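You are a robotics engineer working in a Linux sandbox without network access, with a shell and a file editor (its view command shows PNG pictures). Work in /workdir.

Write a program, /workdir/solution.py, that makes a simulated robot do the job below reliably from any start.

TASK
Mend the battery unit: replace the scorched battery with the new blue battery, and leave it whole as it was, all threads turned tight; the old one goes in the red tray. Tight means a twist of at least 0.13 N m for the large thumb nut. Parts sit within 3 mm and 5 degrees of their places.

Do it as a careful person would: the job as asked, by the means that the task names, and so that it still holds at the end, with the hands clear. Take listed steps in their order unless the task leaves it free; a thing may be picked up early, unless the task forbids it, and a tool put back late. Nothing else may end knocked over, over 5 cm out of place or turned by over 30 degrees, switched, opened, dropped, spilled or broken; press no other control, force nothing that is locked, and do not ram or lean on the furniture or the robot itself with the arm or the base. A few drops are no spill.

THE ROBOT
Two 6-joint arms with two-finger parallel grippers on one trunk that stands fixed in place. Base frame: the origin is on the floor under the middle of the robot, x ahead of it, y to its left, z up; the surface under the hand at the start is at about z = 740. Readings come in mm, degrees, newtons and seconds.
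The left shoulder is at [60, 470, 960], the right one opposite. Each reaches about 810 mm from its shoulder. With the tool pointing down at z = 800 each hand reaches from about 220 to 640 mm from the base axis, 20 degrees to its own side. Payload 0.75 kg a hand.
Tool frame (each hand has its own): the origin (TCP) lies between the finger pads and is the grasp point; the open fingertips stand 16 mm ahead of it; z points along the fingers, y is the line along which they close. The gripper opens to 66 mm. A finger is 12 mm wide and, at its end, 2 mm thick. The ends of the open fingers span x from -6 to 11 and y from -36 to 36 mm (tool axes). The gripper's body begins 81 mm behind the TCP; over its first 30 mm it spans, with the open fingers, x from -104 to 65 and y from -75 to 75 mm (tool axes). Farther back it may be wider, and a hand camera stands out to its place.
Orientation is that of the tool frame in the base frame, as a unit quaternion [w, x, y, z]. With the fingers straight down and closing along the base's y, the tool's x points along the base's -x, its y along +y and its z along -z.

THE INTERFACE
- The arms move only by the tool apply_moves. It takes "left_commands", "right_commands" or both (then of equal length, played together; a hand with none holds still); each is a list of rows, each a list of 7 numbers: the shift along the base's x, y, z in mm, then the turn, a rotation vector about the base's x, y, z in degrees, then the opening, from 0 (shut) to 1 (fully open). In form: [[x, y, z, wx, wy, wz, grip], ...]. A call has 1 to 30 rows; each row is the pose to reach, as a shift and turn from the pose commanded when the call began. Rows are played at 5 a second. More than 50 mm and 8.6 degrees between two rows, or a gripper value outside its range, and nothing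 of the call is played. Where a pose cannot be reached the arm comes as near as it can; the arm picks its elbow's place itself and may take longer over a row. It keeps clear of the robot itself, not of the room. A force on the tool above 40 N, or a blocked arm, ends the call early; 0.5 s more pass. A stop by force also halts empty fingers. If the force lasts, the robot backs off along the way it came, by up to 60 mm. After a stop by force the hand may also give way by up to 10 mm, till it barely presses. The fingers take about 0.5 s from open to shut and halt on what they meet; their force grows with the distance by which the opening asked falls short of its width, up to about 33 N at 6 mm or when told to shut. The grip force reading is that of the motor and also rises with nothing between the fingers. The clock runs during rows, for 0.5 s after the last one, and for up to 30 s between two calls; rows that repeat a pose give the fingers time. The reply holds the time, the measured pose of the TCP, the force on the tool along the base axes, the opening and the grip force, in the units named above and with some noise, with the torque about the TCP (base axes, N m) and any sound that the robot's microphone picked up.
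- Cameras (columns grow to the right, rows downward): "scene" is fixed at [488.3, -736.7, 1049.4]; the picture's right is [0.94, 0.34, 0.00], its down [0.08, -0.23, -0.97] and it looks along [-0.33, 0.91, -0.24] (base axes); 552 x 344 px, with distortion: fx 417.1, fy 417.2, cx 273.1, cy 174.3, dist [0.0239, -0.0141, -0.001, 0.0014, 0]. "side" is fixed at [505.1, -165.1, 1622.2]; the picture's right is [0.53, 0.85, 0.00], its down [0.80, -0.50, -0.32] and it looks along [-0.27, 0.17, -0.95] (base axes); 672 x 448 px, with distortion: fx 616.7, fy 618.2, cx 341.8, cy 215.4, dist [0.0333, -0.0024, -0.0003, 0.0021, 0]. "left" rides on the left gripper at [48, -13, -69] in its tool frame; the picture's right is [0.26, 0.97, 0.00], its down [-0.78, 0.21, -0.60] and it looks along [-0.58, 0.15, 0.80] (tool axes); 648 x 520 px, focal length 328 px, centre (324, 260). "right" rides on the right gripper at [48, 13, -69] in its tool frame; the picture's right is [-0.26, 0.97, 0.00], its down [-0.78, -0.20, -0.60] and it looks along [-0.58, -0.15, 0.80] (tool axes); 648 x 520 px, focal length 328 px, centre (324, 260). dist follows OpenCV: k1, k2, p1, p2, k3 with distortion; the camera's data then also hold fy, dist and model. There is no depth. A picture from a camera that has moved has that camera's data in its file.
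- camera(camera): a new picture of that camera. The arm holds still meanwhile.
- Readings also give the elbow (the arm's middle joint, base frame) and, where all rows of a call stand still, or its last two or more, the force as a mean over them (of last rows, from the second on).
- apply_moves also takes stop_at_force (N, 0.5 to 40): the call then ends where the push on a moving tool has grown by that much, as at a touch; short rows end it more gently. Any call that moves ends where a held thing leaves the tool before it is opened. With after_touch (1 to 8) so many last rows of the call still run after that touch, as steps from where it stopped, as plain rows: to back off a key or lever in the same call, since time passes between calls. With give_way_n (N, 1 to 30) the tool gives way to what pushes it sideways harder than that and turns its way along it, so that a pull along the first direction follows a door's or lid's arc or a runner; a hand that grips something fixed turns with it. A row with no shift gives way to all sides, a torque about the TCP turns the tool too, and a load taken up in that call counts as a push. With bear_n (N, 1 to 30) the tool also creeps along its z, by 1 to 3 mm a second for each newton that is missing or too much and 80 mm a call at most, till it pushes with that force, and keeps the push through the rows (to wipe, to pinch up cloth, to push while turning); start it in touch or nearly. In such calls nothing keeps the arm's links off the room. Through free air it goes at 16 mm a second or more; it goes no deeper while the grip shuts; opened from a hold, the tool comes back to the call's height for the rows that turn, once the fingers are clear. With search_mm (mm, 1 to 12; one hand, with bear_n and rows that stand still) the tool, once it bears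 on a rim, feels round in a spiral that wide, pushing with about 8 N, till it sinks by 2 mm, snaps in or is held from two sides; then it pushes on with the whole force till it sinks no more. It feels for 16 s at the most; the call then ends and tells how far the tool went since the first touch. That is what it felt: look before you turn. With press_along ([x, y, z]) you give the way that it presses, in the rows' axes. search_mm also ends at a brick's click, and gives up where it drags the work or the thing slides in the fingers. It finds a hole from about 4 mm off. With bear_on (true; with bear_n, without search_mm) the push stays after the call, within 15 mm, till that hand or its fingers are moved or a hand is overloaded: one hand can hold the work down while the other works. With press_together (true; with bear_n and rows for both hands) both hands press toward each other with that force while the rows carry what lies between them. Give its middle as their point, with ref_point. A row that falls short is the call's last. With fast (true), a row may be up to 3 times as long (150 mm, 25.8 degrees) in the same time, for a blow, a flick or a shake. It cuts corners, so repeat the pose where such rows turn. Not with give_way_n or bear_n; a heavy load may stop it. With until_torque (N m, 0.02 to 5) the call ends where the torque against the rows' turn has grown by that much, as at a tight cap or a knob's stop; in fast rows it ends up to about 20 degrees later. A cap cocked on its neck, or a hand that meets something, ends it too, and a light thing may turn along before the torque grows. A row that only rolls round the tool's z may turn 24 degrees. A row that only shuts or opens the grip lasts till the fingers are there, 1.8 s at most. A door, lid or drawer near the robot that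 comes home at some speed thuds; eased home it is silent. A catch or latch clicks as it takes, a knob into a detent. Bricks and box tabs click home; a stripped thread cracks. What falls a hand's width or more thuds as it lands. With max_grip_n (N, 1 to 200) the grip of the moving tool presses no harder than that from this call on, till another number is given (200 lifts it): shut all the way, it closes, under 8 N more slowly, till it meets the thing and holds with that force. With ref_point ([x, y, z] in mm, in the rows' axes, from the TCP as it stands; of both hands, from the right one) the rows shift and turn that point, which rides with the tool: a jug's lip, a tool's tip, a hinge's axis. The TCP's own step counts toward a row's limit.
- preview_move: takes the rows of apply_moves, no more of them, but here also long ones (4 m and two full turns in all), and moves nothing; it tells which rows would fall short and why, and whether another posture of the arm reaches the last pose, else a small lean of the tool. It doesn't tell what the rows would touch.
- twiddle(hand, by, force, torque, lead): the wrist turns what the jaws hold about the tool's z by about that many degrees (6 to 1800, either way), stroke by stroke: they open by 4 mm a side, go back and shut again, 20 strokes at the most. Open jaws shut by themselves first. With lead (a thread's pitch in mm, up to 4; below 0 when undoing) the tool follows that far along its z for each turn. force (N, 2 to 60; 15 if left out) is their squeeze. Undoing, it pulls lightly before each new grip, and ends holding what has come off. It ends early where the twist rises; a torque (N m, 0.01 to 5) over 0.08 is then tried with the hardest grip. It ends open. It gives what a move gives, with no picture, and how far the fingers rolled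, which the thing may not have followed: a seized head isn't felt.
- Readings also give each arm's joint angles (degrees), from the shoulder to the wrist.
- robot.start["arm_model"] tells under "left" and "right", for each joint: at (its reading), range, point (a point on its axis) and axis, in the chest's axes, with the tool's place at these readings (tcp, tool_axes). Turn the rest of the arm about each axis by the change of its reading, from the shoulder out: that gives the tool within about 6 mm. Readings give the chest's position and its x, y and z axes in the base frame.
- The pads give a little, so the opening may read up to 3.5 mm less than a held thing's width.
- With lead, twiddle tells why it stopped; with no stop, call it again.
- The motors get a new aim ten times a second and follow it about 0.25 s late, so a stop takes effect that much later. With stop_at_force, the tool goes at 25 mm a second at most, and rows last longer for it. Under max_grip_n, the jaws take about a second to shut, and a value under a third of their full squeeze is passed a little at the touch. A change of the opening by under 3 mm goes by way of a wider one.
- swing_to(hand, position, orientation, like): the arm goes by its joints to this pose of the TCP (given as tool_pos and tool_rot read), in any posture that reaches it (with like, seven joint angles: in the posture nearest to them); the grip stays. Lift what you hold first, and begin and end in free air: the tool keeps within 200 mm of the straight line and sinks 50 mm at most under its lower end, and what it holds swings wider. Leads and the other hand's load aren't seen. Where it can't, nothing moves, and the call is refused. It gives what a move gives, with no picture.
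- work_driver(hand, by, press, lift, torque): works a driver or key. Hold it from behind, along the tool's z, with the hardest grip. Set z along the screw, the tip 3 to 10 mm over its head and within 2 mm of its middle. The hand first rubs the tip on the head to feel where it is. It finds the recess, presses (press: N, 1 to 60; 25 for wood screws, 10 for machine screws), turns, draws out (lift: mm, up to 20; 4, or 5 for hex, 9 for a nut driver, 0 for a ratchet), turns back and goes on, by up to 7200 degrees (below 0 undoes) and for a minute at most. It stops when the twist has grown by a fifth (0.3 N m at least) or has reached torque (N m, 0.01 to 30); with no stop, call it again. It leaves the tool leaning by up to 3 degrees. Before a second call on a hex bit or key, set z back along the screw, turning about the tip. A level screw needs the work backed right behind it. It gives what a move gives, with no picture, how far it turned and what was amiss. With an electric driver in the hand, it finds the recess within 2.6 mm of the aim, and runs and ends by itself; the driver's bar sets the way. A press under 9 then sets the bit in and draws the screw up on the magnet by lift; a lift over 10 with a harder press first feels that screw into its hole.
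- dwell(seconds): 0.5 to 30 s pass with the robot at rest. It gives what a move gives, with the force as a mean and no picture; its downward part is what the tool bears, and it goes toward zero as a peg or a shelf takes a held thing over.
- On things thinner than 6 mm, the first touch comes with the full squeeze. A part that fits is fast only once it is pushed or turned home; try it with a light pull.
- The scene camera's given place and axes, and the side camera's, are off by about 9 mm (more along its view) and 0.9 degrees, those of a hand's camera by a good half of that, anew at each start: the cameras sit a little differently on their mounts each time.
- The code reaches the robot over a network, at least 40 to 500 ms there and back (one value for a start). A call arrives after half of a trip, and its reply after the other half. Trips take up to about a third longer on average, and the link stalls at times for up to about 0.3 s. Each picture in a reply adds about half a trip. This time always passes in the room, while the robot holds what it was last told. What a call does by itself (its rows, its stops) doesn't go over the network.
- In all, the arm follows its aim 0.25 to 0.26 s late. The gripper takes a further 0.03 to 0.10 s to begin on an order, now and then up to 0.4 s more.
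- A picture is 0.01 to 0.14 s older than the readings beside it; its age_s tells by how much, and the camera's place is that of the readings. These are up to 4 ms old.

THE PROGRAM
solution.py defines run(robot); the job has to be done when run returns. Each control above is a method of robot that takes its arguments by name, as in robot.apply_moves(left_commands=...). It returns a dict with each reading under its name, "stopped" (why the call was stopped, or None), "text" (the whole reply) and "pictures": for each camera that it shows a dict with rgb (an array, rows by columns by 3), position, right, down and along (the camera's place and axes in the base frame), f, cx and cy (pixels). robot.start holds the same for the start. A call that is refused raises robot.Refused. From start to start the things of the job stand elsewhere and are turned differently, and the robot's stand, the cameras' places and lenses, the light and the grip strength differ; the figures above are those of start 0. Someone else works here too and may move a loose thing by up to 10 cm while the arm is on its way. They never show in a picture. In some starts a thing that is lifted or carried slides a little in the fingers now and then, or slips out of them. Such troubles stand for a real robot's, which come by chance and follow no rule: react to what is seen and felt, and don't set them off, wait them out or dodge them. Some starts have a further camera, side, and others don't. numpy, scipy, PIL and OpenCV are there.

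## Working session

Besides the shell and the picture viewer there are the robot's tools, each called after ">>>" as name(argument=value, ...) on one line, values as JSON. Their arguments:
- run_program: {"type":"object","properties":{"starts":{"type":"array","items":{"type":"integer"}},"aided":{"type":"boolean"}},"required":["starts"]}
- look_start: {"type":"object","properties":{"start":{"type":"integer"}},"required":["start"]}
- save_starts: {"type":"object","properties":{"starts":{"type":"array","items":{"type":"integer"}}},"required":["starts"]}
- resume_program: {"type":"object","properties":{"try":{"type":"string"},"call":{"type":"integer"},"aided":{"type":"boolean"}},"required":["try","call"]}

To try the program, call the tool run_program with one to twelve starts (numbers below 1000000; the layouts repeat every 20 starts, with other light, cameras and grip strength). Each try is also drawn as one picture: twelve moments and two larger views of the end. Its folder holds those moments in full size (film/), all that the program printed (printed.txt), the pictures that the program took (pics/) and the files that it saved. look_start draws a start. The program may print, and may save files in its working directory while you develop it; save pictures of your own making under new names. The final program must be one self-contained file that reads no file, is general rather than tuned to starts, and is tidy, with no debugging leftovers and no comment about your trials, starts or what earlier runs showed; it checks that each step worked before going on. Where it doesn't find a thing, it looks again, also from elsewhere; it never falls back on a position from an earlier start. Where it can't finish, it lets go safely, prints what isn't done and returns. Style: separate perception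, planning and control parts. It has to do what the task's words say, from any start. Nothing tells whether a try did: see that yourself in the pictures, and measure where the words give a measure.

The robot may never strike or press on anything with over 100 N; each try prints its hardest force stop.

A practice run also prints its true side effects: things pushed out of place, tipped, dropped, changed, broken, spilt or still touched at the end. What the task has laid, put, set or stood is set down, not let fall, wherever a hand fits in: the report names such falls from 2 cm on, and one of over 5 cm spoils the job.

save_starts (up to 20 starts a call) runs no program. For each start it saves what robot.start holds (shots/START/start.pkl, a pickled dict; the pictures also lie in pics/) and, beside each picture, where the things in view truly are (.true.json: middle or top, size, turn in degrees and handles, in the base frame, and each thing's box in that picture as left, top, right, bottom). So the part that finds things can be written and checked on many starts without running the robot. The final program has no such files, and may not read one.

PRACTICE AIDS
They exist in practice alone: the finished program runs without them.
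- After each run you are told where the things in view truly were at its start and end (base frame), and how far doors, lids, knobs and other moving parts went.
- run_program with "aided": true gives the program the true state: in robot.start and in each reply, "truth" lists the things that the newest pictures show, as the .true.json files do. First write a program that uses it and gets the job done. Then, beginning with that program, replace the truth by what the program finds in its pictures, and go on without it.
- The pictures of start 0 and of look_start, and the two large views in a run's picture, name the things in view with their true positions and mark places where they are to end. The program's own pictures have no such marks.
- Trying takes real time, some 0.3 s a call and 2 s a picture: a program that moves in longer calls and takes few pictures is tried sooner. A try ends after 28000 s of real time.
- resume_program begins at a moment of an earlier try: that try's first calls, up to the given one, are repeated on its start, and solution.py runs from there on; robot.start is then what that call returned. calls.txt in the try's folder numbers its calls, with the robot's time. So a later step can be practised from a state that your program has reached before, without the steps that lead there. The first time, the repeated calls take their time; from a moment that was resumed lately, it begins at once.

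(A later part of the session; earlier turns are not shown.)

```bash
cd /workdir; cat src/a_geometry.py src/b_shapes.py src/c_view.py src/d_fit.py
```

```text
"""Mend the battery unit: take off the thumb nut and the clamp bar, swap the scorched battery
for the new one, then put the bar back and turn the nut tight.

Lengths are in mm and angles in degrees; a pose is a 4 x 4 matrix.  The arms are soft and their
readings are some degrees off, so every grasp and every fit is aimed with the hand's own camera.
"""
from collections import namedtuple
from functools import cached_property

import cv2
import numpy as np
from scipy.spatial import ConvexHull
from scipy.spatial.transform import Rotation


# ======================================================================================
# Geometry
# ======================================================================================

def turn(vector):
    """Rotation matrix of a rotation vector."""
    return cv2.Rodrigues(np.radians(np.array(vector, float)))[0]


def turn_vector(matrix):
    return Rotation.from_matrix(matrix[:3, :3]).as_rotvec(degrees=True)


def pose(position=(0, 0, 0), rotation=np.eye(3)):
    result = np.eye(4)
    result[:3, :3], result[:3, 3] = rotation, position
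    return result


def level_pose(x, y, z, yaw=0.0):
    return pose((x, y, z), turn((0, 0, yaw)))


def hand_pose(position, yaw=0.0):
    """The tool pointing straight down; at yaw 0 it closes along y with its camera toward -x."""
    return pose(position, turn((0, 0, yaw)) @ np.diag([-1.0, 1.0, -1.0]))


def inverse(p):
    return np.linalg.inv(p)


def carry(p, points):
    """Points of the frame p, in the frame that p is given in."""
    return np.asarray(points, float) @ p[:3, :3].T + p[:3, 3]


def nudged(p, step):
    """The pose after a shift and a turn (six numbers) along its own axes."""
    return p @ pose(step[:3], turn(step[3:]))


def offset(start, end):
    """The step that takes start to end by nudged()."""
    between = inverse(start) @ end
    return np.r_[between[:3, 3], turn_vector(between)]


def moved(p, step):
    """The pose after a shift and a turn about its origin along the outer axes."""
    return pose(p[:3, 3] + step[:3], turn(step[3:]) @ p[:3, :3])


def motion(start, end):
    """The step that takes start to end by moved()."""
    return np.r_[end[:3, 3] - start[:3, 3], turn_vector(end[:3, :3] @ start[:3, :3].T)]


def raised(p, height):
    return pose((0, 0, height)) @ p


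def yaw_of(p):
    return np.degrees(np.arctan2(p[1, 0], p[0, 0]))


def tilt_of(p):
    """Angle between the frame's z and the vertical line."""
    return np.degrees(np.arccos(min(1.0, abs(p[2, 2]))))


def unit(vectors):
    vectors = np.asarray(vectors, float)
    return vectors / np.maximum(np.linalg.norm(vectors, axis=-1, keepdims=True), 1e-9)


def length(vector):
    return float(np.linalg.norm(vector))


def wrap(angle, period=360.0):
    return (angle + period / 2) % period - period / 2


def ramp(values, start, end):
    """0 at start and before it, 1 at end and beyond it."""
    return np.clip((values - start) / (end - start), 0, 1)


def plan_grid(centre, half, step, z):
    """Level points around the centre: rows along x, columns along y."""
    xs, ys = (centre[k] + np.arange(-(half[k] // step), half[k] // step + 1) * step for k in (0, 1))
    return np.stack([*np.meshgrid(xs, ys, indexing="ij"), np.full((len(xs), len(ys)), z)], -1)


def outside(p, points, half, rounding=0.0):
    """Seen from above, how far the points lie outside a rounded rectangle in the frame p."""
    local = np.abs((points[..., :2] - p[:2, 3]) @ turn((0, 0, yaw_of(p)))[:2, :2]) - half[:2] + rounding
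    x, y = local[..., 0], local[..., 1]
    return np.hypot(np.maximum(x, 0), np.maximum(y, 0)) + np.minimum(np.maximum(x, y), 0) - rounding


# ======================================================================================
# What the parts and the hands measure
# ======================================================================================

BENCH = 740.0

# The case's frame lies on the bench under the stud, y along the bar.
CASE_HALF = np.array([50.05, 76.15, 11.8])
CASE_ROUNDING = 1.6
DECK = 23.6
CASE_SCREW = np.array([44.0, 70.0, 24.5])
POCKET_Y = 34.0
POCKET_HALF = np.array([34.8, 19.3])
POCKET_FLOOR = 14.0
STUD_TOP, STUD_RADIUS = 50.0, 3.0
PIN_Y, PIN_TOP, PIN_RADIUS = 66.0, 41.0, 2.0

# The frames of the loose parts lie in their middles.
BATTERY_HALF = np.array([34.0, 18.5, 9.5])
BATTERY_ROUNDING = 6.1
LABEL_HALF = np.array([25.2, 11.1])
BAR_HALF = np.array([14.0, 74.0, 5.0])
BAR_HOLE, BAR_END_HOLE = 3.5, 2.85
NUT_RADIUS, NUT_RIM, NUT_HALF_HEIGHT, NUT_HOLE = 12.0, 11.7, 6.0, 3.0
COLLAR_RADIUS, COLLAR_TOP = 6.2, -2.0    # under the nut's fluted head
THREAD_PITCH, THREAD_LENGTH = 0.8, 5.0
TRAY_HALF = np.array([62.5, 52.5, 13.0])
TRAY_WALL = 4.0

# A finger's tip in the tool frame, and how the finger widens behind it, per mm.
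TIP_Z, TIP_X, TIP_THICKNESS = 16.0, (-1.17, 8.56), 2.17
FLARE_X, FLARE_INNER, FLARE_OUTER = (-0.36, 0.205), 0.1, 0.432
FULL_GAP = 66.0

# The lowest corners of the hand's camera and body in the tool frame, and the robot's own platform.
HAND_CORNERS = np.array([(80, -25, -55), (80, 25, -55), (50, 0, -55), (55, -60, -81), (55, 60, -81),
                         (0, -75, -81), (0, 75, -81), (-60, -60, -81), (-60, 60, -81),
                         (-104, -30, -81), (-104, 30, -81), (-75, 0, -81)], float)
PLATFORM_FRONT, PLATFORM_TOP = 170.0, 835.0


# ======================================================================================
# Perception: pictures and outlines
# ======================================================================================

# Colour mixes in which a surface stands out from what lies around it.
TONES = {
    "yellow": (0.5, 0.5, -1.0),
    "blue": (-0.7, -0.3, 1.0),
    "brown": (0.1, 1.9, -2.0),
    "red": (1.0, -0.5, -0.5),
    "dark": (-0.33, -0.34, -0.33),
    "light": (0.5, 0.5, 0.0),
    "metal": (0.0, 0.0, 0.0),    # mirrors what is around it: any step in colour counts
}
HUES = {"yellow": (49, 9), "blue": (215, 20), "brown": (29, 12), "red": (0, 11)}    # middle, half width


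class View:
    """One picture, white-balanced on the bench, with its lens."""

    def __init__(self, picture):
        rgb = np.ascontiguousarray(picture["rgb"], dtype=np.float32)
        self.rgb = rgb / self._white(rgb)
        self.height, self.width = rgb.shape[:2]
        self.focal = np.array([picture["f"], picture.get("fy", picture["f"])], float)
        self.centre = np.array([picture["cx"], picture["cy"]], float) - 0.5
        self.distortion = np.array(picture.get("dist", np.zeros(5)), float)
        axes = np.array([picture["right"], picture["down"], picture["along"]], float).T
        self.stated_pose = pose(picture["position"], Rotation.from_matrix(axes).as_matrix())

    @staticmethod
    def _white(rgb):
        pixels = rgb[::4, ::4].reshape(-1, 3)
        top, low = pixels.max(1), pixels.min(1)
        pale = pixels[(low > 0.6 * top) & (top > 50)]
        if len(pale) < 200:
            return np.full(3, 200.0, np.float32)
        brightness = pale.sum(1)
        return pale[brightness >= np.percentile(brightness, 50)].mean(0)

    @cached_property
    def smooth(self):
        return cv2.GaussianBlur(self.rgb, (0, 0), 1.5)

    @cached_property
    def colours(self):
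        """For each name, how far each pixel is of that kind (0 to 1)."""
        hue, saturation, value = cv2.split(cv2.cvtColor(cv2.GaussianBlur(self.rgb, (0, 0), 0.8), cv2.COLOR_RGB2HSV))
        vivid = ramp(saturation, 0.22, 0.38) * ramp(value, 0.14, 0.24)
        maps = {name: vivid * ramp(np.abs(wrap(hue - middle)), half + 5, half) for name, (middle, half) in HUES.items()}
        level = cv2.GaussianBlur(np.log(value + 0.15), (0, 0), 0.8)
        edge = ramp(np.hypot(*np.gradient(level)), 0.015, 0.04)
        pale = ramp(value, 0.25, 0.4) * ramp(saturation, 0.32, 0.2)
        return dict(maps, vivid=vivid, dark=ramp(value, 0.8, 0.6) * (1 - vivid), edge=edge,
                    bare=pale * (1 - edge), labelled=np.maximum(pale, 0.8 * maps["blue"]))

    def project(self, points):
        """Pixels of points given in the camera's frame."""
        flat = points[..., :2] / np.maximum(points[..., 2:], 1.0)
        if self.distortion.any():
            k1, k2, p1, p2, k3 = self.distortion
            x, y = np.clip(flat[..., 0], -2, 2), np.clip(flat[..., 1], -2, 2)
            r2 = x * x + y * y
            radial = 1 + r2 * (k1 + r2 * (k2 + r2 * k3))
            flat = np.stack([x * radial + 2 * p1 * x * y + p2 * (r2 + 2 * x * x),
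                             y * radial + 2 * p2 * x * y + p1 * (r2 + 2 * y * y)], -1)
        return flat * self.focal + self.centre

    def rays(self, pixels):
        """Directions in the camera's frame of the given pixels."""
        flat = (np.asarray(pixels, float).reshape(-1, 2) - self.centre) / self.focal
        if self.distortion.any():
            flat = cv2.undistortPoints(flat[:, None], np.eye(3), self.distortion)[:, 0]
        return np.c_[flat, np.ones(len(flat))]

    def contains(self, pixels, margin=0.0):
        return ((pixels[..., 0] >= margin) & (pixels[..., 0] <= self.width - 1 - margin)
                & (pixels[..., 1] >= margin) & (pixels[..., 1] <= self.height - 1 - margin))

    def sample(self, pixels, image=None):
        """Colours at a rows x columns x 2 array of pixels."""
        return cv2.remap(self.rgb if image is None else image, pixels.astype(np.float32), None,
                         cv2.INTER_LINEAR, borderMode=cv2.BORDER_REPLICATE)


class Outline:
    """Points on the edges of a body: each with the edge's direction, the way out of the
    surface, the tone of that surface and how far the edge is trusted."""

    def __init__(self, points=(), along=(), out=(), tone=(0, 0, 0), trust=1.0):
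        self.points = np.array(points, float).reshape(-1, 3)
        shape = self.points.shape
        self.along = np.broadcast_to(np.reshape(along, (-1, 3)), shape)
        self.out = np.broadcast_to(np.reshape(out, (-1, 3)), shape)
        self.tone = np.broadcast_to(TONES[tone] if isinstance(tone, str) else tone, shape)
        self.trust = np.broadcast_to(trust, shape[:1])

    def __len__(self):
        return len(self.points)

    def __getitem__(self, chosen):
        return Outline(self.points[chosen], self.along[chosen], self.out[chosen],
                       self.tone[chosen], self.trust[chosen])

    def placed(self, p, trust=1.0):
        return Outline(carry(p, self.points), self.along @ p[:3, :3].T, self.out @ p[:3, :3].T,
                       self.tone, self.trust * trust)

    @staticmethod
    def joined(parts):
        parts = list(parts) + [Outline()]
        return Outline(*(np.concatenate([getattr(part, name) for part in parts])
                         for name in ("points", "along", "out", "tone", "trust")))


def line_outline(start, end, out, tone, trust=1.0, spacing=2.0):
    start, end = np.array(start, float), np.array(end, float)
    count = max(2, int(length(end - start) / spacing))
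    share = (np.arange(count) + 0.5) / count
    return Outline(start + share[:, None] * (end - start), unit(end - start), out, tone, trust)


def ring_outline(centre, radius, tone, trust=1.0, count=16):
    """A level circle whose inside has the tone."""
    angles = np.arange(count) * 2 * np.pi / count
    out = np.c_[np.cos(angles), np.sin(angles), np.zeros(count)]
    return Outline(centre + radius * out, np.cross((0, 0, 1), out), out, tone, trust)


def cylinder_outline(eye, radius, low, high, tone):
    """The edges of a cylinder around the z axis, as seen from the eye."""
    parts = []
    for z, facing in ((high, eye[2] > high), (low, eye[2] < low)):
        ring = ring_outline(np.array([0, 0, z]), radius, tone, count=int(4 * radius))
        parts.append(ring if facing else ring[ring.out @ eye > radius + 0.2 * abs(eye[2] - z)])
    if length(eye[:2]) > 0.6 * length(eye):
        for side in (-1, 1):
            out = turn((0, 0, side * np.degrees(np.arccos(radius / length(eye[:2]))))) @ unit(eye * (1, 1, 0))
            parts.append(line_outline(radius * out + (0, 0, low), radius * out + (0, 0, high), out, tone, spacing=1.2))
    return Outline.joined(parts)


def rectangle_outline(centre, half, tone, trust=1.0, corner=1.0):
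    """A level rectangle whose inside has the tone."""
    parts = []
    for axis in (0, 1):
        run = np.eye(3)[1 - axis] * (half[1 - axis] - corner)
        for sign in (-1, 1):
            out = np.eye(3)[axis] * sign
            middle = centre + out * half[axis]
            parts.append(line_outline(middle - run, middle + run, out, tone, trust))
    return Outline.joined(parts)


def box_outline(eye, half, rounding, tone, trust=1.0, foot_trust=1.0):
    """The contour of a box with rounded edges around the origin, as seen from the eye."""
    core = np.array(half, float) - rounding
    parts = []
    for axis in range(3):
        a, b = (axis + 1) % 3, (axis + 2) % 3
        run = np.eye(3)[axis] * max(core[axis] - 0.7, 0.5)
        for sign_a, sign_b in ((-1, -1), (-1, 1), (1, -1), (1, 1)):
            if (eye[a] * sign_a > half[a]) == (eye[b] * sign_b > half[b]):
                continue
            middle = np.zeros(3)
            middle[a], middle[b] = sign_a * core[a], sign_b * core[b]
            out = unit(np.cross(run, eye - middle))
            out *= np.sign(out @ middle)
            weight = trust * (foot_trust if middle[2] < 0 else 1.0)
            if weight > 0:
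                edge = middle + rounding * out
                parts.append(line_outline(edge - run, edge + run, out, tone, weight))
    return Outline.joined(parts)


def image_normals(view, outline):
    """Pixels of an outline given in the camera's frame, and its outward normals there."""
    pixels = view.project(outline.points)
    run = unit(view.project(outline.points + 0.2 * outline.along) - pixels)
    normals = np.c_[run[:, 1], -run[:, 0]]
    outward = view.project(outline.points + 0.2 * outline.out) - pixels
    return pixels, normals * np.sign((normals * outward).sum(1))[:, None]


def fall_in_tone(change, tones):
    """How much of each tone there is in a change of colour."""
    return np.where(tones.any(-1), (change * tones).sum(-1), 0.7 * np.linalg.norm(change, axis=-1))


def find_edges(view, pixels, normals, tones, reach):
    """Search across each edge for the step in tone.  Returns how many pixels farther out it
    lies and how clear it is (0 to 1)."""
    steps = np.arange(-reach - 2, reach + 2.01, 0.5)
    across = pixels[:, None] + normals[:, None] * steps[:, None]
    sideways = np.c_[-normals[:, 1], normals[:, 0]][:, None]
    colours = sum(view.sample(across + shift * sideways) for shift in (-1.0, 0.0, 1.0)) / 3
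    smooth = cv2.GaussianBlur(colours, (7, 1), 1.2)
    fall = fall_in_tone(smooth[:, :-6] - smooth[:, 6:], tones[:, None])
    brightness = np.maximum(colours[:, :-6].max(2), colours[:, 6:].max(2))
    steps = steps[3:-3]
    contrast = fall / (brightness + 0.3)
    best = np.argmax(contrast * np.exp(-0.5 * (steps / (0.9 * reach + 0.5)) ** 2), 1)
    rows = np.arange(len(best))
    for _ in range(3):
        best = np.clip(best, 1, len(steps) - 2)
        best += np.argmax(fall[rows[:, None], best[:, None] + (-1, 0, 1)], 1) - 1
    inside = (best > 0) & (best < len(steps) - 1)
    best = np.clip(best, 1, len(steps) - 2)
    before, peak, after = (fall[rows, best + k] for k in (-1, 0, 1))
    fine = np.clip(0.5 * (after - before) / np.maximum(2 * peak - before - after, 1e-6), -1, 1)
    clarity = np.clip((contrast[rows, best] - 0.035) / 0.12, 0, 1) * inside
    return steps[best] + 0.5 * fine, clarity


class Solid:
    """A convex body, given by its faces; it hides what lies behind it."""

    def __init__(self, normals, distances):
        self.normals, self.distances = unit(normals), np.array(distances, float)

    @staticmethod
    def box(half):
        return Solid(np.r_[np.eye(3), -np.eye(3)], np.r_[half, half])

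    @staticmethod
    def disc(radius, low, high):
        rim = ring_outline(np.zeros(3), 1.0, "dark", count=12).out
        return Solid(np.r_[rim, [(0, 0, 1), (0, 0, -1)]], [radius] * 12 + [high, -low])

    @staticmethod
    def hull(points):
        faces = ConvexHull(points).equations
        return Solid(faces[:, :3], -faces[:, 3])

    def placed(self, p):
        normals = self.normals @ p[:3, :3].T
        return Solid(normals, self.distances + normals @ p[:3, 3])

    def hides(self, eye, points, margin=0.8):
        room = self.distances + margin - self.normals @ eye
        rate = (points - eye) @ self.normals.T
        crossing = room / np.where(np.abs(rate) < 1e-9, 1e-9, rate)
        enters = np.where(rate < 0, crossing, 0.0).max(1)
        leaves = np.where(rate >= 0, crossing, 1.0).min(1)
        return np.maximum(enters, 0.0) < np.minimum(leaves, 1.0)


def in_sight(outline, eye, solids):
    seen = np.ones(len(outline), bool)
    for solid in solids:
        seen &= ~solid.hides(eye, outline.points)
    return outline[seen]


# What align() finds.  step: how the pivot has to be nudged; spread: the covariance of that step;
# support: the share of the visible outline that lies on edges; points: how many of its points do;
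# surprise: by how many standard deviations the step exceeds what was expected.
Fit = namedtuple("Fit", "step spread support points surprise")


def align(view, camera, outline_from, pivot, doubt, reaches, start=np.zeros(6)):
    """Move a model until its outline lies on the picture's edges.

    outline_from(shift) gives the visible outline of the model when moved by shift.  The model moves
    and turns about the pivot; doubt is the covariance of that step.  Edges are sought ever more
    closely, by the reaches in pixels."""
    prior = np.linalg.inv(doubt)
    step, to_camera = start, inverse(camera)
    for reach in reaches:
        frame = nudged(pivot, step)
        outline = outline_from(frame @ inverse(pivot)).placed(to_camera)
        outline = outline[(outline.points[:, 2] > 20) & view.contains(view.project(outline.points), 4)]
        if len(outline) < 5:
            return Fit(np.zeros(6), doubt, 0.0, 0, 0.0)
        pixels, normals = image_normals(view, outline)
        distance, clarity = find_edges(view, pixels, normals, outline.tone, reach)
        targets = pixels + distance[:, None] * normals
        local = carry(inverse(to_camera @ frame), outline.points)

        def misses(trial):
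            seen = view.project(carry(to_camera @ nudged(pivot, trial), local))
            return ((seen - targets) * normals).sum(1)

        miss = misses(step)
        slope = np.stack([(misses(step + 0.01 * e) - miss) / 0.01 for e in np.eye(6)], 1)
        for scale in np.geomspace(reach, max(0.6, reach / 4), 5):
            weight = 0.5 * clarity * outline.trust / (1 + (miss / scale) ** 2) ** 2
            information = slope.T @ (slope * weight[:, None]) + prior
            step = step - np.linalg.solve(information, slope.T @ (weight * miss) + prior @ step)
            miss = misses(step)
    on_edge = (np.abs(miss) < 1.2) & (clarity > 0.3)
    return Fit(step, np.linalg.inv(information), float(outline.trust @ on_edge / outline.trust.sum()),
               int(on_edge.sum()), float(np.sqrt(step @ prior @ step)))


def likely_steps(view, camera, outline, pivot, span, count=3):
    """Try an outline all over a span (across, up and round) of the pivot; returns the steps that
    lay it best on the picture's edges."""
    to_camera = inverse(camera)
    seen = outline.placed(to_camera)
    outline = outline[(seen.points[:, 2] > 20) & view.contains(view.project(seen.points), -30)]
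    outline = outline[::len(outline) // 150 + 1]
    if len(outline) < 10:
        return []
    seen, local = outline.placed(to_camera), carry(inverse(pivot), outline.points)
    normals = image_normals(view, seen)[1]
    size = 4.5 * np.median(seen.points[:, 2]) / view.focal[0]
    across, up, round_ = (np.arange(-count, count + 1) * size * stride for count, stride
                          in zip(np.minimum(span // (size * np.array([1, 2.5, 1.4])), (15, 2, 5)), (1, 2.5, 1.4)))
    slides = np.stack(np.meshgrid(across, across, [0.0]), -1).reshape(-1, 3)
    trials = np.array([(0, 0, z, 0, 0, yaw) for z in up for yaw in round_])
    scores = np.zeros((len(trials), len(slides)))
    for k, trial in enumerate(trials):
        pixels = view.project(carry(to_camera @ pivot, carry(nudged(np.eye(4), trial), local) + slides[:, None]))
        inner, outer = (view.sample(pixels + side * normals, view.smooth) for side in (-3.5, 3.5))
        contrast = fall_in_tone(inner - outer, outline.tone) / (np.maximum(inner, outer).max(2) + 0.3)
        scores[k] = (np.clip(contrast / 0.2, -0.5, 1) * view.contains(pixels)) @ outline.trust
    steps = []
    for _ in range(count):
        k, s = np.unravel_index(scores.argmax(), scores.shape)
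        steps.append(trials[k] + np.r_[slides[s], 0, 0, 0])
        scores[:, np.linalg.norm(slides - slides[s], axis=1) < 3 * size] = -np.inf
    return steps


def merit(fit):
    return fit.points * fit.support - fit.surprise ** 2


def best_fit(view, camera, outline_from, pivot, doubt):
    """align() from where the model is expected and, unless that fits well, from other likely starts."""
    fits = [align(view, camera, outline_from, pivot, doubt, (10, 6, 4, 3, 2))]
    if fits[0].support < 0.85:
        deviation = np.sqrt(np.diag(doubt))
        span = 3 * np.array([deviation[:2].max() + 1, deviation[2], deviation[5]])
        fits += [align(view, camera, outline_from, pivot, doubt, (6, 4, 3, 2), step)
                 for step in likely_steps(view, camera, outline_from(np.eye(4)), pivot, span)]
    return max(fits, key=merit)
```

```bash
cd /workdir; cat src/e_models.py
```

```text
# ======================================================================================
# Perception: models of the parts and of the fingers
# ======================================================================================

def finger_corner(side, gap, back, near, outer):
    """A corner of a finger's cross-section, so far back from its tip."""
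    y = gap / 2 + (TIP_THICKNESS + FLARE_OUTER * back if outer else FLARE_INNER * back)
    return np.array([TIP_X[near] + FLARE_X[near] * back, side * y, TIP_Z - back])


def finger_outline(gap):
    parts = []
    for side in (-1, 1):
        corner = lambda back, near, outer: finger_corner(side, gap, back, near, outer)
        parts += [line_outline(corner(2, 1, 1), corner(32, 1, 1), (1, 0.2 * side, 0), "dark"),
                  line_outline(corner(2, 0, 0), corner(50, 0, 0), (-1, -side, 0), "dark"),
                  line_outline(corner(0, 0, 0) + (1, 0, 0), corner(0, 1, 0) - (1, 0, 0),
                               (0, -side, 0.3), "dark", spacing=1.0)]
    return Outline.joined(parts)


def knuckle_corners(side, gap):
    return np.array([(x, side * (gap / 2 + y), z) for y in (3, 24)
                     for x, z in ((15, -22), (28, -42), (33, -62), (-20, -22), (-23, -42), (-25, -62))])


def finger_solids(gap):
    solids = []
    for side in (-1, 1):
        blade = [finger_corner(side, gap, back, near, outer)
                 for back in (0, 60) for near in (0, 1) for outer in (0, 1)]
        solids += [Solid.hull(blade), Solid.hull(knuckle_corners(side, gap))]
    return solids


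def case_outline(eye):
    middle = np.array([0, 0, DECK - CASE_HALF[2]])
    parts = [box_outline(eye - middle, CASE_HALF, CASE_ROUNDING, "dark", foot_trust=0.0).placed(pose(middle))]
    for side in (-1, 1):
        parts.append(rectangle_outline(np.array([0, side * POCKET_Y, DECK]), POCKET_HALF, "dark", 0.3))
    return Outline.joined(parts)


def battery_outline(eye, tone):
    parts = [box_outline(eye, BATTERY_HALF, BATTERY_ROUNDING, tone, foot_trust=0.3)]
    if eye[2] > BATTERY_HALF[2]:
        parts.append(rectangle_outline(np.array([0, 0, BATTERY_HALF[2]]), LABEL_HALF, "light"))
    return Outline.joined(parts)


def bar_outline(eye):
    parts = [box_outline(eye, BAR_HALF, 0.0, "yellow", foot_trust=0.7)]
    top = BAR_HALF[2] * np.sign(eye[2])
    for y, radius in ((-PIN_Y, BAR_END_HOLE), (0, BAR_HOLE), (PIN_Y, BAR_END_HOLE)):
        parts.append(ring_outline(np.array([0, y, top]), radius, -np.array(TONES["yellow"]), count=10))
    return Outline.joined(parts)


def tray_outline(eye):
    return box_outline(eye, TRAY_HALF, 1.0, "red", foot_trust=0.3)


def nut_outline(eye):
    head = Solid.disc(NUT_RIM - 1.2, COLLAR_TOP + 1.2, NUT_HALF_HEIGHT)
    collar = Solid.disc(COLLAR_RADIUS - 1.2, -NUT_HALF_HEIGHT, COLLAR_TOP)
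    parts = [in_sight(cylinder_outline(eye, NUT_RIM, COLLAR_TOP, NUT_HALF_HEIGHT, "metal"), eye, [collar]),
             in_sight(cylinder_outline(eye, COLLAR_RADIUS, -NUT_HALF_HEIGHT, COLLAR_TOP, "metal"), eye, [head])]
    if abs(eye[2]) > 0.35 * length(eye):
        parts.append(ring_outline(np.array([0, 0, NUT_HALF_HEIGHT * np.sign(eye[2])]), NUT_HOLE, "metal"))
    return Outline.joined(parts)


def calibrate_mount(view, mount, gap):
    """The camera's place on the hand, from the outline of the open fingers."""
    outline = finger_outline(gap)
    seen = outline.placed(inverse(mount))
    normals = image_normals(view, seen)[1]
    across, deep = np.arange(-10, 10.1, 1.0), np.arange(-18, 18.1, 1.5)
    shifts = np.stack(np.meshgrid(across, across, deep), -1).reshape(-1, 3)
    pixels = view.project(seen.points - shifts[:, None])
    image = cv2.GaussianBlur(np.log(view.rgb.max(2) + 0.1), (0, 0), 1.5)
    contrast = view.sample(pixels + 3 * normals, image) - view.sample(pixels - 3 * normals, image)
    best = shifts[(np.clip(contrast, 0, 0.8) * view.contains(pixels)).mean(1).argmax()]
    mount = mount @ pose(best)
    fit = align(view, mount, outline.placed, mount, np.diag(np.square([4, 4, 6, 0.35, 0.35, 0.35])), (6, 4, 3, 2))
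    return mount @ inverse(nudged(np.eye(4), fit.step)), fit


# Seen from above, a part is a set of bands: each has, or lacks, a colour between two distances
# from the part's contour (below 0 is inside).  What it stands in the way with is a set of blocks.
Band = namedtuple("Band", "colour sign inner outer")
Block = namedtuple("Block", "centre half top")


UPRIGHT, ON_SIDE, UPSIDE_DOWN = 0, 90, 180    # how far a part has rolled over


class Part:
    """A thing of the job.  Its frame has z upward; one that has toppled lies rolled about its hinge
    in that frame.  While a hand holds it, its pose follows that hand."""

    def __init__(self, name, size, outline, solid, bands, blocks=None, rounding=0.0, hinge=(0, 1, 0), ways=()):
        self.name, self.bands, self.rounding = name, bands, rounding
        self._size, self._outline, self._solid, self._blocks = np.array(size, float), outline, solid, blocks
        self.hinge, self.ways = np.array(hinge, float), [(UPRIGHT, 0), *ways]    # each way to lie has a yaw
        self.lying = UPRIGHT
        self.rest = None         # where it was seen last
        self.known = False       # it is believed to be there still
        self.mounted = False     # it is a part of the unit
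        self.perched = False     # it lies on other parts, at a height and slant that must be seen
        self.holder, self.in_hand = None, None
        self.sits_well = False   # it was last seen about square in the fingers

    @property
    def body(self):
        return pose(rotation=turn(self.lying * self.hinge))

    @property
    def half(self):
        return np.abs(self.body[:3, :3]) @ self._size

    @property
    def solid(self):
        return self._solid.placed(self.body)

    @property
    def blocks(self):
        return self._blocks or [Block((0, 0), self.half[:2], self.half[2])]

    def outline(self, eye):
        return self._outline(carry(inverse(self.body), eye)).placed(self.body)

    @property
    def pose(self):
        return self.rest if self.holder is None else self.holder.tool @ self.in_hand

    def put(self, p, mounted=False, perched=False):
        self.rest, self.known, self.mounted, self.perched, self.holder = p, True, mounted, perched, None

    def attach(self, arm):
        self.in_hand = inverse(arm.tool) @ self.pose
        self.in_hand[1, 3] = 0.0
        self.holder, self.mounted, self.perched = arm, False, False

    def lose(self):
        self.rest, self.known, self.mounted, self.holder = self.pose, False, False, None


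def case_part():
    body = Solid.box(CASE_HALF).placed(pose((0, 0, DECK - CASE_HALF[2])))
    blocks = [Block((0, 0), CASE_HALF[:2], DECK), Block((0, 0), np.full(2, STUD_RADIUS), STUD_TOP)]
    blocks += [Block((0, y), np.full(2, PIN_RADIUS), PIN_TOP) for y in (-PIN_Y, PIN_Y)]
    return Part("case", CASE_HALF, case_outline, body, [Band("dark", 1, -99, -3), Band("dark", -1, 10, 18)], blocks)


def battery_part(name, colour):
    ball = unit([(x, y, z) for x in (-1, 0, 1) for y in (-1, 0, 1) for z in (-1, 0, 1) if x or y or z])
    solid = Solid(ball, np.abs(ball) @ (BATTERY_HALF - BATTERY_ROUNDING) + BATTERY_ROUNDING)
    bands = [Band(colour, 1, -7, -1), Band("labelled" if colour == "blue" else colour, 1, -99, -9),
             Band(colour, -1, 7, 14)]
    return Part(name, BATTERY_HALF, lambda eye: battery_outline(eye, colour), solid, bands, rounding=BATTERY_ROUNDING,
                hinge=(1, 0, 0), ways=[(UPSIDE_DOWN, 0), (ON_SIDE, 0), (ON_SIDE, 180)])


def bar_part():
    return Part("clamp bar", BAR_HALF, bar_outline, Solid.box(BAR_HALF),
                [Band("yellow", 1, -99, -1), Band("yellow", -1, 5, 12)], ways=[(ON_SIDE, 0)])


def nut_part():
    bands = [Band("edge", 1, -1.5, 1), Band("edge", 1, -10, -8), Band("edge", -1, 6, 10)]
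    return Part("thumb nut", (NUT_RADIUS, NUT_RADIUS, NUT_HALF_HEIGHT), nut_outline,
                Solid.disc(NUT_RADIUS, -NUT_HALF_HEIGHT, NUT_HALF_HEIGHT), bands, rounding=NUT_RADIUS,
                ways=[(UPSIDE_DOWN, 0)] + [(ON_SIDE, yaw) for yaw in range(0, 360, 36)])


def tray_part():
    (x, y, z), wall = TRAY_HALF, TRAY_WALL / 2
    floor = Solid.box((x, y, wall)).placed(pose((0, 0, wall - z)))
    blocks = [Block((0, 0), TRAY_HALF[:2], TRAY_WALL - z)]
    for sign in (-1, 1):
        blocks += [Block((sign * (x - wall), 0), np.array([wall, y]), z),
                   Block((0, sign * (y - wall)), np.array([x, wall]), z)]
    return Part("red tray", TRAY_HALF, tray_outline, floor, [Band("red", 1, -99, -3), Band("red", -1, 10, 20)], blocks)
```

```bash
cd /workdir; cat src/f_scene.py
```

```text
# ======================================================================================
# Perception: where the parts are
# ======================================================================================

class Sight:
    """A picture of a hand's camera, with where the hand was."""

    def __init__(self, view, arm):
        self.view, self.arm = view, arm
        self.joints, self.place, self.finger_solids = arm.joints, arm.place, finger_solids(arm.gap)

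    @property
    def tool(self):
        return self.arm.true_pose(self.joints, self.place)

    @property
    def camera(self):
        return self.tool @ self.arm.mount

    @property
    def fingers(self):
        tool = self.tool
        return [solid.placed(tool) for solid in self.finger_solids]

    def level(self, seen, z):
        """The level pose at height z that lies on the same line of sight as the seen one."""
        eye = self.camera[:3, 3]
        return level_pose(*(eye + (seen[:3, 3] - eye) * (z - eye[2]) / (seen[2, 3] - eye[2])), yaw_of(seen))

    def shows_well(self, place):
        """Whether a place lies close by, well inside the picture, and is seen aslant."""
        way, local = place - self.camera[:3, 3], carry(inverse(self.camera), place)
        return length(way) < 190 and length(way[:2]) > 0.25 * length(way) and self.view.contains(self.view.project(local), 50)

    def plan(self, grid, names, solids):
        """The named colours at a grid of points, from -1 (not at all) to 1; 0 where hidden."""
        camera = self.camera
        local = carry(inverse(camera), grid)
        pixels = self.view.project(local)
        seen = self.view.contains(pixels, 1) & (local[..., 2] > 20)
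        for solid in self.fingers + solids:
            seen[seen] = ~solid.hides(camera[:3, 3], grid[seen], margin=1.5)
        return {name: (2 * self.view.sample(pixels, self.view.colours[name]) - 1) * seen for name in names}


class Registration:
    """A Kalman filter for how far the arms' readings are off, and for where the case stands.

    An arm's error is an offset of each joint, a shift of its foot, and a passing rest at the tool
    that changes with the posture.  The filter's last three numbers are the case's x, y and yaw."""

    LASTING = (1.5, 0.6, 0.7, 3.5, 2.0, 3.0, 4.0, 3.0, 2.0)
    PASSING = (0.8, 0.8, 0.7, 0.4, 0.5, 0.25)

    def __init__(self, arms):
        self.columns = {arm: np.arange(15 * k, 15 * k + 15) for k, arm in enumerate(arms)}
        self.covariance = np.diag(np.square(np.r_[np.tile(self.LASTING + self.PASSING, len(arms)), 0, 0, 0]))
        self.looked_from = {arm: arm.tool for arm in arms}
        for arm in arms:    # the joints' offsets largely cancel in the tool's place
            effect = self._tool_effect(arm, arm.joints)[:3]
            gain = self.covariance @ effect.T @ np.linalg.inv(self.doubt(effect) + 5.0 ** 2 * np.eye(3))
            self.covariance -= gain @ effect @ self.covariance

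    def _tool_effect(self, arm, joints):
        effect = np.zeros((6, len(self.covariance)))
        effect[:, self.columns[arm]] = np.c_[arm.kinematics.forward(joints)[1], np.eye(6)[:, :3], np.eye(6)]
        return effect

    def effect(self, sight, pivot, case=None):
        """The step that the pivot seems to make for each of the filter's numbers; it may ride on the case."""
        def lever(origin):
            result = np.eye(6)
            result[:3, 3:] = np.radians(np.cross(np.eye(3), pivot[:3, 3] - origin[:3, 3])).T
            return np.kron(np.eye(2), pivot[:3, :3].T) @ result

        effect = -lever(sight.tool) @ self._tool_effect(sight.arm, sight.joints)
        if case is not None:
            effect[:, -3:] = lever(case)[:, (0, 1, 5)]
        return effect

    def doubt(self, effect):
        return effect @ self.covariance @ effect.T

    def learn(self, effect, doubt, fit):
        """Correct the arms by a fit; returns the correction of the case."""
        gain = self.covariance @ effect.T @ np.linalg.inv(doubt)
        self.covariance = (self.covariance + self.covariance.T) / 2 + gain @ (fit.spread - doubt) @ gain.T
        change = gain @ fit.step
        for arm, columns in self.columns.items():
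            arm.error = arm.error + change[columns]
        return np.r_[change[-3:-1], 0, 0, 0, change[-1]]

    def follow(self, arm):
        """Let the passing error fade by the way that the arm has gone since it last looked."""
        way, self.looked_from[arm] = motion(self.looked_from[arm], arm.tool), arm.tool
        keep = np.exp(-0.03 - (length(way[:3]) + length(way[3:])) / 150)
        passing = self.columns[arm][-6:]
        self.covariance[passing] *= keep
        self.covariance[:, passing] *= keep
        self.covariance[passing, passing] += (1 - keep ** 2) * np.square(self.PASSING)
        arm.error = arm.error * np.r_[np.ones(9), np.full(6, keep)]

    def loosen_case(self, shift, yaw):
        self.covariance[-3:, -3:] += np.diag(np.square([shift, shift, yaw]))


Match = namedtuple("Match", "merit pose lying")


class Scene:
    """The parts, and how they are found and followed in pictures."""

    # How far a part may be from where it is expected: three shifts and three turns.
    FIXED = (0.2, 0.2, 0.2, 0.15, 0.15, 0.1)
    NEAR = (4, 4, 0.4, 0.4, 0.4, 3)
    FOUND = (12, 12, 10, 3, 3, 8)
    FALLEN = (8, 8, 2, 1, 1, 10)
    LOOSE = (8, 8, 10, 8, 8, 8)
    HELD = (3, 3, 3, 3, 3, 3)

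    def __init__(self, arms):
        self.registration = Registration(arms)
        self.case, self.bar, self.nut, self.tray = case_part(), bar_part(), nut_part(), tray_part()
        self.good = battery_part("good battery", "blue")
        self.old = battery_part("scorched battery", "brown")
        self.new = battery_part("new battery", "blue")
        self.parts = [self.case, self.tray, self.good, self.old, self.new, self.bar, self.nut]
        self.case.rest, self.case.mounted = level_pose(0, 0, BENCH), True
        for part in (self.good, self.old, self.bar, self.nut):
            part.rest, part.mounted = self.seat(part), True

    def seat(self, part):
        """Where the part belongs.  The case's y points from the scorched battery to the good one."""
        middle = POCKET_FLOOR + BATTERY_HALF[2]
        bar = middle + BATTERY_HALF[2] + BAR_HALF[2]
        places = {self.good: (0, POCKET_Y, middle), self.old: (0, -POCKET_Y, middle),
                  self.new: (0, -POCKET_Y, middle), self.bar: (0, 0, bar),
                  self.nut: (0, 0, bar + BAR_HALF[2] + NUT_HALF_HEIGHT)}
        return self.case.pose @ pose(places[part])

    def off_seat(self, part, p):
        """How far the pose p lies from the part's seat; end for end makes no difference."""
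        between = inverse(self.seat(part)) @ p
        return between[:3, 3], tilt_of(between), 0.0 if part is self.nut else wrap(yaw_of(between), 180)

    def seated(self, part, p):
        shift, tilt, yaw = self.off_seat(part, p)
        return np.abs(shift).max() < 2.5 and tilt < 3 and abs(yaw) < 3

    def in_tray(self, part):
        return outside(self.tray.pose, part.pose[:3, 3], TRAY_HALF) < -BATTERY_HALF[1] and not part.perched

    def held(self, arm):
        return next((part for part in self.parts if part.holder is arm), None)

    def tops(self, points, margin=0.0, skip=None):
        """How high above the bench the resting parts reach within the margin of each point."""
        tops = np.zeros(points.shape[:-1])
        for part in self.parts:
            if part.known and part.holder is None and part is not skip:
                slant = np.abs(part.rest[2, :2]) @ part.half[:2]
                for block in part.blocks:
                    near = outside(part.rest @ pose((*block.centre, 0)), points, block.half) < margin
                    tops = np.maximum(tops, near * (part.rest[2, 3] + block.top + slant - BENCH))
        return tops

    def _placed(self, part, p):
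        """The poses of the part and of all that is mounted on it, were it at p."""
        if part is not self.case:
            return {part: p}
        shift = p @ inverse(part.pose)
        return {member: shift @ member.pose for member in self.parts if member.mounted}

    def _outline(self, sight, placed):
        """What the camera sees of the placed parts.  The nut rides up and down, so it tells nothing of the case."""
        eye = sight.camera[:3, 3]
        poses = {**{part: part.pose for part in self.parts if part.known}, **placed}
        solids = {part: part.solid.placed(p) for part, p in poses.items()}
        return Outline.joined(
            in_sight(part.outline(carry(inverse(p), eye)).placed(p), eye,
                     sight.fingers + [solid for other, solid in solids.items() if other is not part])
            for part, p in placed.items() if part is not self.nut or self.case not in placed)

    def _match(self, sight, part, guess, leeway, learn=False):
        """Lay the part's outline on the picture near the guess; None where it doesn't fit there.
        With learn, what the leeway doesn't account for is put down to the arm and to the case."""
        pivot = guess @ pose((0, 0, DECK)) if part is self.case else guess
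        if part is self.nut and part.holder is sight.arm:    # too small to tell its distance and slant well
            leeway = (*leeway[:2], 2.0, 0.3, 0.3, 0.01)
        effect = self.registration.effect(sight, pivot, self.case.pose if part.mounted else None)
        own = np.diag(np.square(leeway))
        doubt = own if part.holder else own + self.registration.doubt(effect)
        fit = best_fit(sight.view, sight.camera, lambda shift: self._outline(sight, self._placed(part, shift @ guess)),
                       pivot, doubt)
        note('    fit', part.name, part.lying, round(fit.support, 2), fit.points, fit.step, np.sqrt(np.diag(fit.spread))[:3], fit.surprise)  #dbg
        support, points = (0.45, 20) if part is self.nut else (0.65, 80 if part is self.case and not learn else 28)
        vague = max(fit.spread[0, 0], fit.spread[1, 1]) > (5.0 if part in (self.case, self.tray) else 2.5) ** 2
        if fit.support < support or fit.points < points or fit.surprise > 5.5 or vague:
            return None
        if not learn:
            return Match(merit(fit), nudged(pivot, fit.step) @ inverse(pivot) @ guess, part.lying)
        self._put_case(moved(self.case.pose, self.registration.learn(effect, doubt, fit)))
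        return Match(merit(fit), nudged(guess, own @ np.linalg.solve(doubt, fit.step)), part.lying)

    def fit(self, sight, part, guess, leeway, learn=False):
        """The part's pose by its outline near the guess, or None."""
        match = self._match(sight, part, guess, leeway, learn)
        return match.pose if match else None

    def _pattern(self, part, yaw, step):
        """The part's bands as masks of a plan view; the lower parts of a group show only in part."""
        grid = plan_grid((0, 0), np.full(2, length(part.half[:2]) + 20), step, 0.0)
        covered, masks = np.zeros(grid.shape[:2], bool), []
        for member, p in reversed(self._placed(part, level_pose(0, 0, 0, yaw)).items()):
            distance = outside(p, grid, member.half, member.rounding)
            for band in member.bands:
                mask = (distance > band.inner) & (distance < band.outer) & ~covered
                if member is part or (band.sign > 0 and band.colour in HUES):
                    masks.append((band.colour, (band.sign * mask / max(mask.sum(), 1)).astype(np.float32)))
            covered |= distance < 1
        return masks

    def _search(self, sight, part, ground):
        """Likely poses of the part, if it lies so high above the bench, the best first."""
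        step, half = (1.25, (150, 150)) if part is self.nut else (3.0, (300, 400))
        middle = BENCH + ground + (0 if part is self.case else part.half[2])
        top = BENCH + DECK + BATTERY_HALF[2] if part is self.case else middle + part.half[2]
        grid = plan_grid(part.pose[:2, 3] if part is self.nut else sight.tool[:2, 3], half, step, top)
        yaws = [0] if part is self.nut else range(0, 360 if part is self.case else 180, 10)
        if part is self.case and part.known:
            yaws = yaw_of(part.pose) + np.arange(-60, 61, 10)
        patterns = [self._pattern(part, yaw, step) for yaw in yaws]
        solids = [other.solid.placed(other.pose) for other in self.parts if other.known and other is not part
                  and (other.holder or (other.mounted and part is not self.case))]
        colours = sight.plan(grid, {name for name, _ in patterns[0]}, solids)
        scores = np.array([np.mean([cv2.filter2D(colours[name], -1, mask, borderType=cv2.BORDER_CONSTANT)
                                    for name, mask in pattern], 0) for pattern in patterns])
        if part is self.nut:
            scores *= np.abs(self.tops(grid, skip=part) - ground) < 5
        found = []
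        while scores.max() > 0.3 and len(found) < 3:
            k, row, column = np.unravel_index(scores.argmax(), scores.shape)
            found.append((scores.max(), sight, level_pose(*grid[row, column, :2], middle, yaws[k])))
            scores *= np.linalg.norm(grid - grid[row, column], axis=2) > 25
        return found

    def _put_case(self, p):
        for member, place in self._placed(self.case, p).items():
            member.put(place, member.mounted)

    def track(self, sight, part):
        """Follow a resting part that lies about where it is believed to; tells whether it does."""
        leeway = self.FIXED if part is self.case else self.LOOSE if part.perched else self.NEAR
        seen = self.fit(sight, part, part.pose, leeway, learn=not part.perched) if part.known else None
        if seen is not None and part is not self.case:
            part.rest = seen if part.perched else level_pose(*seen[:2, 3], part.rest[2, 3], yaw_of(seen))
        return seen is not None

    def hints(self, sights, part, fallen):
        """Where the pictures seem to show the part, the best first; a fallen one may lie on the unit."""
        part.lying, grounds = UPRIGHT, [0.0]
        if fallen:
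            steps = (DECK, DECK + BATTERY_HALF[2], DECK + BATTERY_HALF[2] + 2 * BAR_HALF[2])
            grounds += steps if part is self.nut else steps[:1]
        found = [hit for sight in sights for ground in grounds for hit in self._search(sight, part, ground)]
        return [(sight, guess) for _, sight, guess in sorted(found, key=lambda hit: -hit[0])
                if part is not self.new or length(guess[:2, 3] - self.good.pose[:2, 3]) > 15][:7]

    def locate(self, sights, part):
        """Search whole pictures for a part that stands upright on the bench."""
        for sight, guess in [(sights[-1], part.pose)] * part.known + self.hints(sights, part, fallen=False):
            note('   candidate', part.name, guess[:3, 3], yaw_of(guess))  #dbg
            seen = self.fit(sight, part, guess, self.FOUND)
            if seen is not None and self._take(sight, part, seen):
                return True
        return False

    def _ways_to_lie(self, sight, part, guess):
        """The matches for all the ways in which the part may lie about the guess."""
        ground = self.tops(guess[:3, 3], 5.0, skip=part)
        for part.lying, yaw in part.ways:
            start = sight.level(guess, BENCH + ground + part.half[2]) @ level_pose(0, 0, 0, yaw)
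            aslant = self.tops(guess[:3, 3], length(part.half[:2]), skip=part) > TRAY_WALL + 1
            match = self._match(sight, part, start, self.LOOSE if aslant else self.FALLEN)
            if match:
                yield match

    def identify(self, sight, part, expected):
        """Find a part that may have fallen, and tell how it lies, in a picture from close by."""
        guesses = []
        for guess in [guess for _, guess in self.hints([sight], part, fallen=True)] + [expected]:
            if sight.shows_well(guess[:3, 3]) and all(length(guess[:2, 3] - other[:2, 3]) > 10 for other in guesses):
                guesses.append(guess)
        matches = [match for guess in guesses[-3:] for match in self._ways_to_lie(sight, part, guess)]
        note('   identify', part.name, len(guesses), [(m.lying, round(m.merit), m.pose[:3, 3].round()) for m in sorted(matches, key=lambda m: -m.merit)[:4]])  #dbg
        for match in sorted(matches, key=lambda match: -match.merit):
            part.lying = match.lying
            if self._take(sight, part, match.pose):
                return True
        part.lying = UPRIGHT
        return False

    def _take(self, sight, part, seen):
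        """Accept a pose that a search has found, unless the part cannot lie there."""
        if part is self.case:
            self._put_case(sight.level(seen, BENCH))
            self.registration.loosen_case(40, 15)
            return self.track(sight, part)
        if part is self.new and length(seen[:3, 3] - self.good.pose[:3, 3]) < 15:
            return False
        footprint = carry(seen, plan_grid((0, 0), 0.9 * part.half, 2.5, 0.0))
        ground = self.tops(footprint, skip=part).max() * (part is not self.tray)
        height = seen[2, 3] - part.half[2] - BENCH
        if not -25 < height < ground + 25:
            return False
        fits = part is not self.tray and part.lying == UPRIGHT
        if fits and part is self.nut and self.bar.mounted and length(self.off_seat(part, seen)[0][:2]) < 2.5:
            part.put(raised(self.seat(part), np.clip(self.off_seat(part, seen)[0][2], 0, THREAD_LENGTH)), mounted=True)
        elif fits and self.seated(part, seen):
            part.put(self.seat(part), mounted=True)
        elif ground > TRAY_WALL + 1 and height > 5:
            part.put(seen, perched=True)
        else:
            floor = TRAY_WALL if 0 < ground <= TRAY_WALL + 1 else 0.0
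            part.put(sight.level(seen, BENCH + floor + part.half[2]))
        return True

    def find(self, sight, part):
        if self.track(sight, part):
            return True
        if part in (self.case, self.tray):
            return self.locate([sight], part)
        return self.identify(sight, part, part.pose)

    def track_held(self, sight):
        """See how the held part sits in the fingers."""
        part = self.held(sight.arm)
        for leeway in (self.HELD, self.LOOSE):
            seen = self.fit(sight, part, part.pose, leeway)
            if seen is not None:
                if part is self.nut:
                    note('    nut z', (seen - part.pose)[2, 3])  #dbg
                    seen[:3, 3] = sight.level(seen, part.pose[2, 3])[:3, 3]
                part.in_hand = inverse(sight.tool) @ seen
                break
        part.sits_well = seen is not None and tilt_of(part.in_hand) < 12

    def measure_nut(self, sight):
        """How high the nut stands above its seat on the stud, or None if it isn't on the stud."""
        seen = self.fit(sight, self.nut, self.nut.pose, (0.3, 0.3, 1.5))
        if seen is None:
            return None
        rise = self.off_seat(self.nut, seen)[0][2]
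        self.nut.rest = raised(self.seat(self.nut), rise)
        return rise


def large_patches(mask, cells):
    labels, sizes = cv2.connectedComponentsWithStats(mask.astype(np.uint8))[1:3]
    return mask & (sizes[labels, cv2.CC_STAT_AREA] >= cells)


class BenchMap:
    """Which places on the bench have been seen bare."""

    STEP = 4.0

    def __init__(self, scene):
        self.scene = scene
        self.grid = plan_grid((420, 0), (280, 520), self.STEP, BENCH)
        self.bare = np.zeros(self.grid.shape[:2], bool)
        self.clutter = ~self.bare
        self.front = 0.0    # the x of its front edge

    def _colours(self, sight, *names):
        return sight.plan(self.grid, names, [part.solid.placed(part.pose) for part in self.scene.parts if part.known])

    def draw(self, sights):
        """Judge each place by the picture that shows it most from above."""
        bare = np.array([self._colours(sight, "bare")["bare"] for sight in sights])
        slant = np.array([np.linalg.norm(self.grid - sight.camera[:3, 3], axis=2) for sight in sights])
        bare = np.take_along_axis(bare, np.where(bare == 0, np.inf, slant).argmin(0)[None], 0)[0] > 0
        self.bare = large_patches(~large_patches(~bare, 4), 1000)

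    def mark_clutter(self):
        """Clutter is whatever lies behind the bench's front edge and is no part of the job."""
        front = np.argmax(self.bare.mean(1) > 0.3 * self.bare.mean(1).max())
        self.clutter = ~self.bare & (self.scene.tops(self.grid, 20) == 0)
        self.clutter[:front + 4] = False
        self.front = self.grid[front, 0, 0]

    def recheck(self, sight):
        """Strike out the places near the hand where something coloured lies now."""
        near = np.linalg.norm(self.grid[..., :2] - sight.tool[:2, 3], axis=2) < 130
        coloured = np.maximum(*self._colours(sight, "blue", "red").values()) > 0
        self.bare &= ~(large_patches(coloured, 12) & near)

    def _at(self, field, points):
        cells = np.rint((points[..., :2] - self.grid[0, 0, :2]) / self.STEP).astype(int)
        return field[tuple(np.clip(cells[..., k], 0, field.shape[k] - 1) for k in (0, 1))]

    def room(self, points, skip):
        """The distance from each point to the nearest place that isn't free."""
        free = np.pad((self.bare & (self.scene.tops(self.grid, 2, skip) == 0))[1:-1, 1:-1], 1)
        return self._at(self.STEP * cv2.distanceTransform(free.astype(np.uint8), cv2.DIST_L2, 5), points)

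    def cluttered(self, points):
        return self._at(cv2.blur(self.clutter.astype(np.float32), (7, 7)), points)
```

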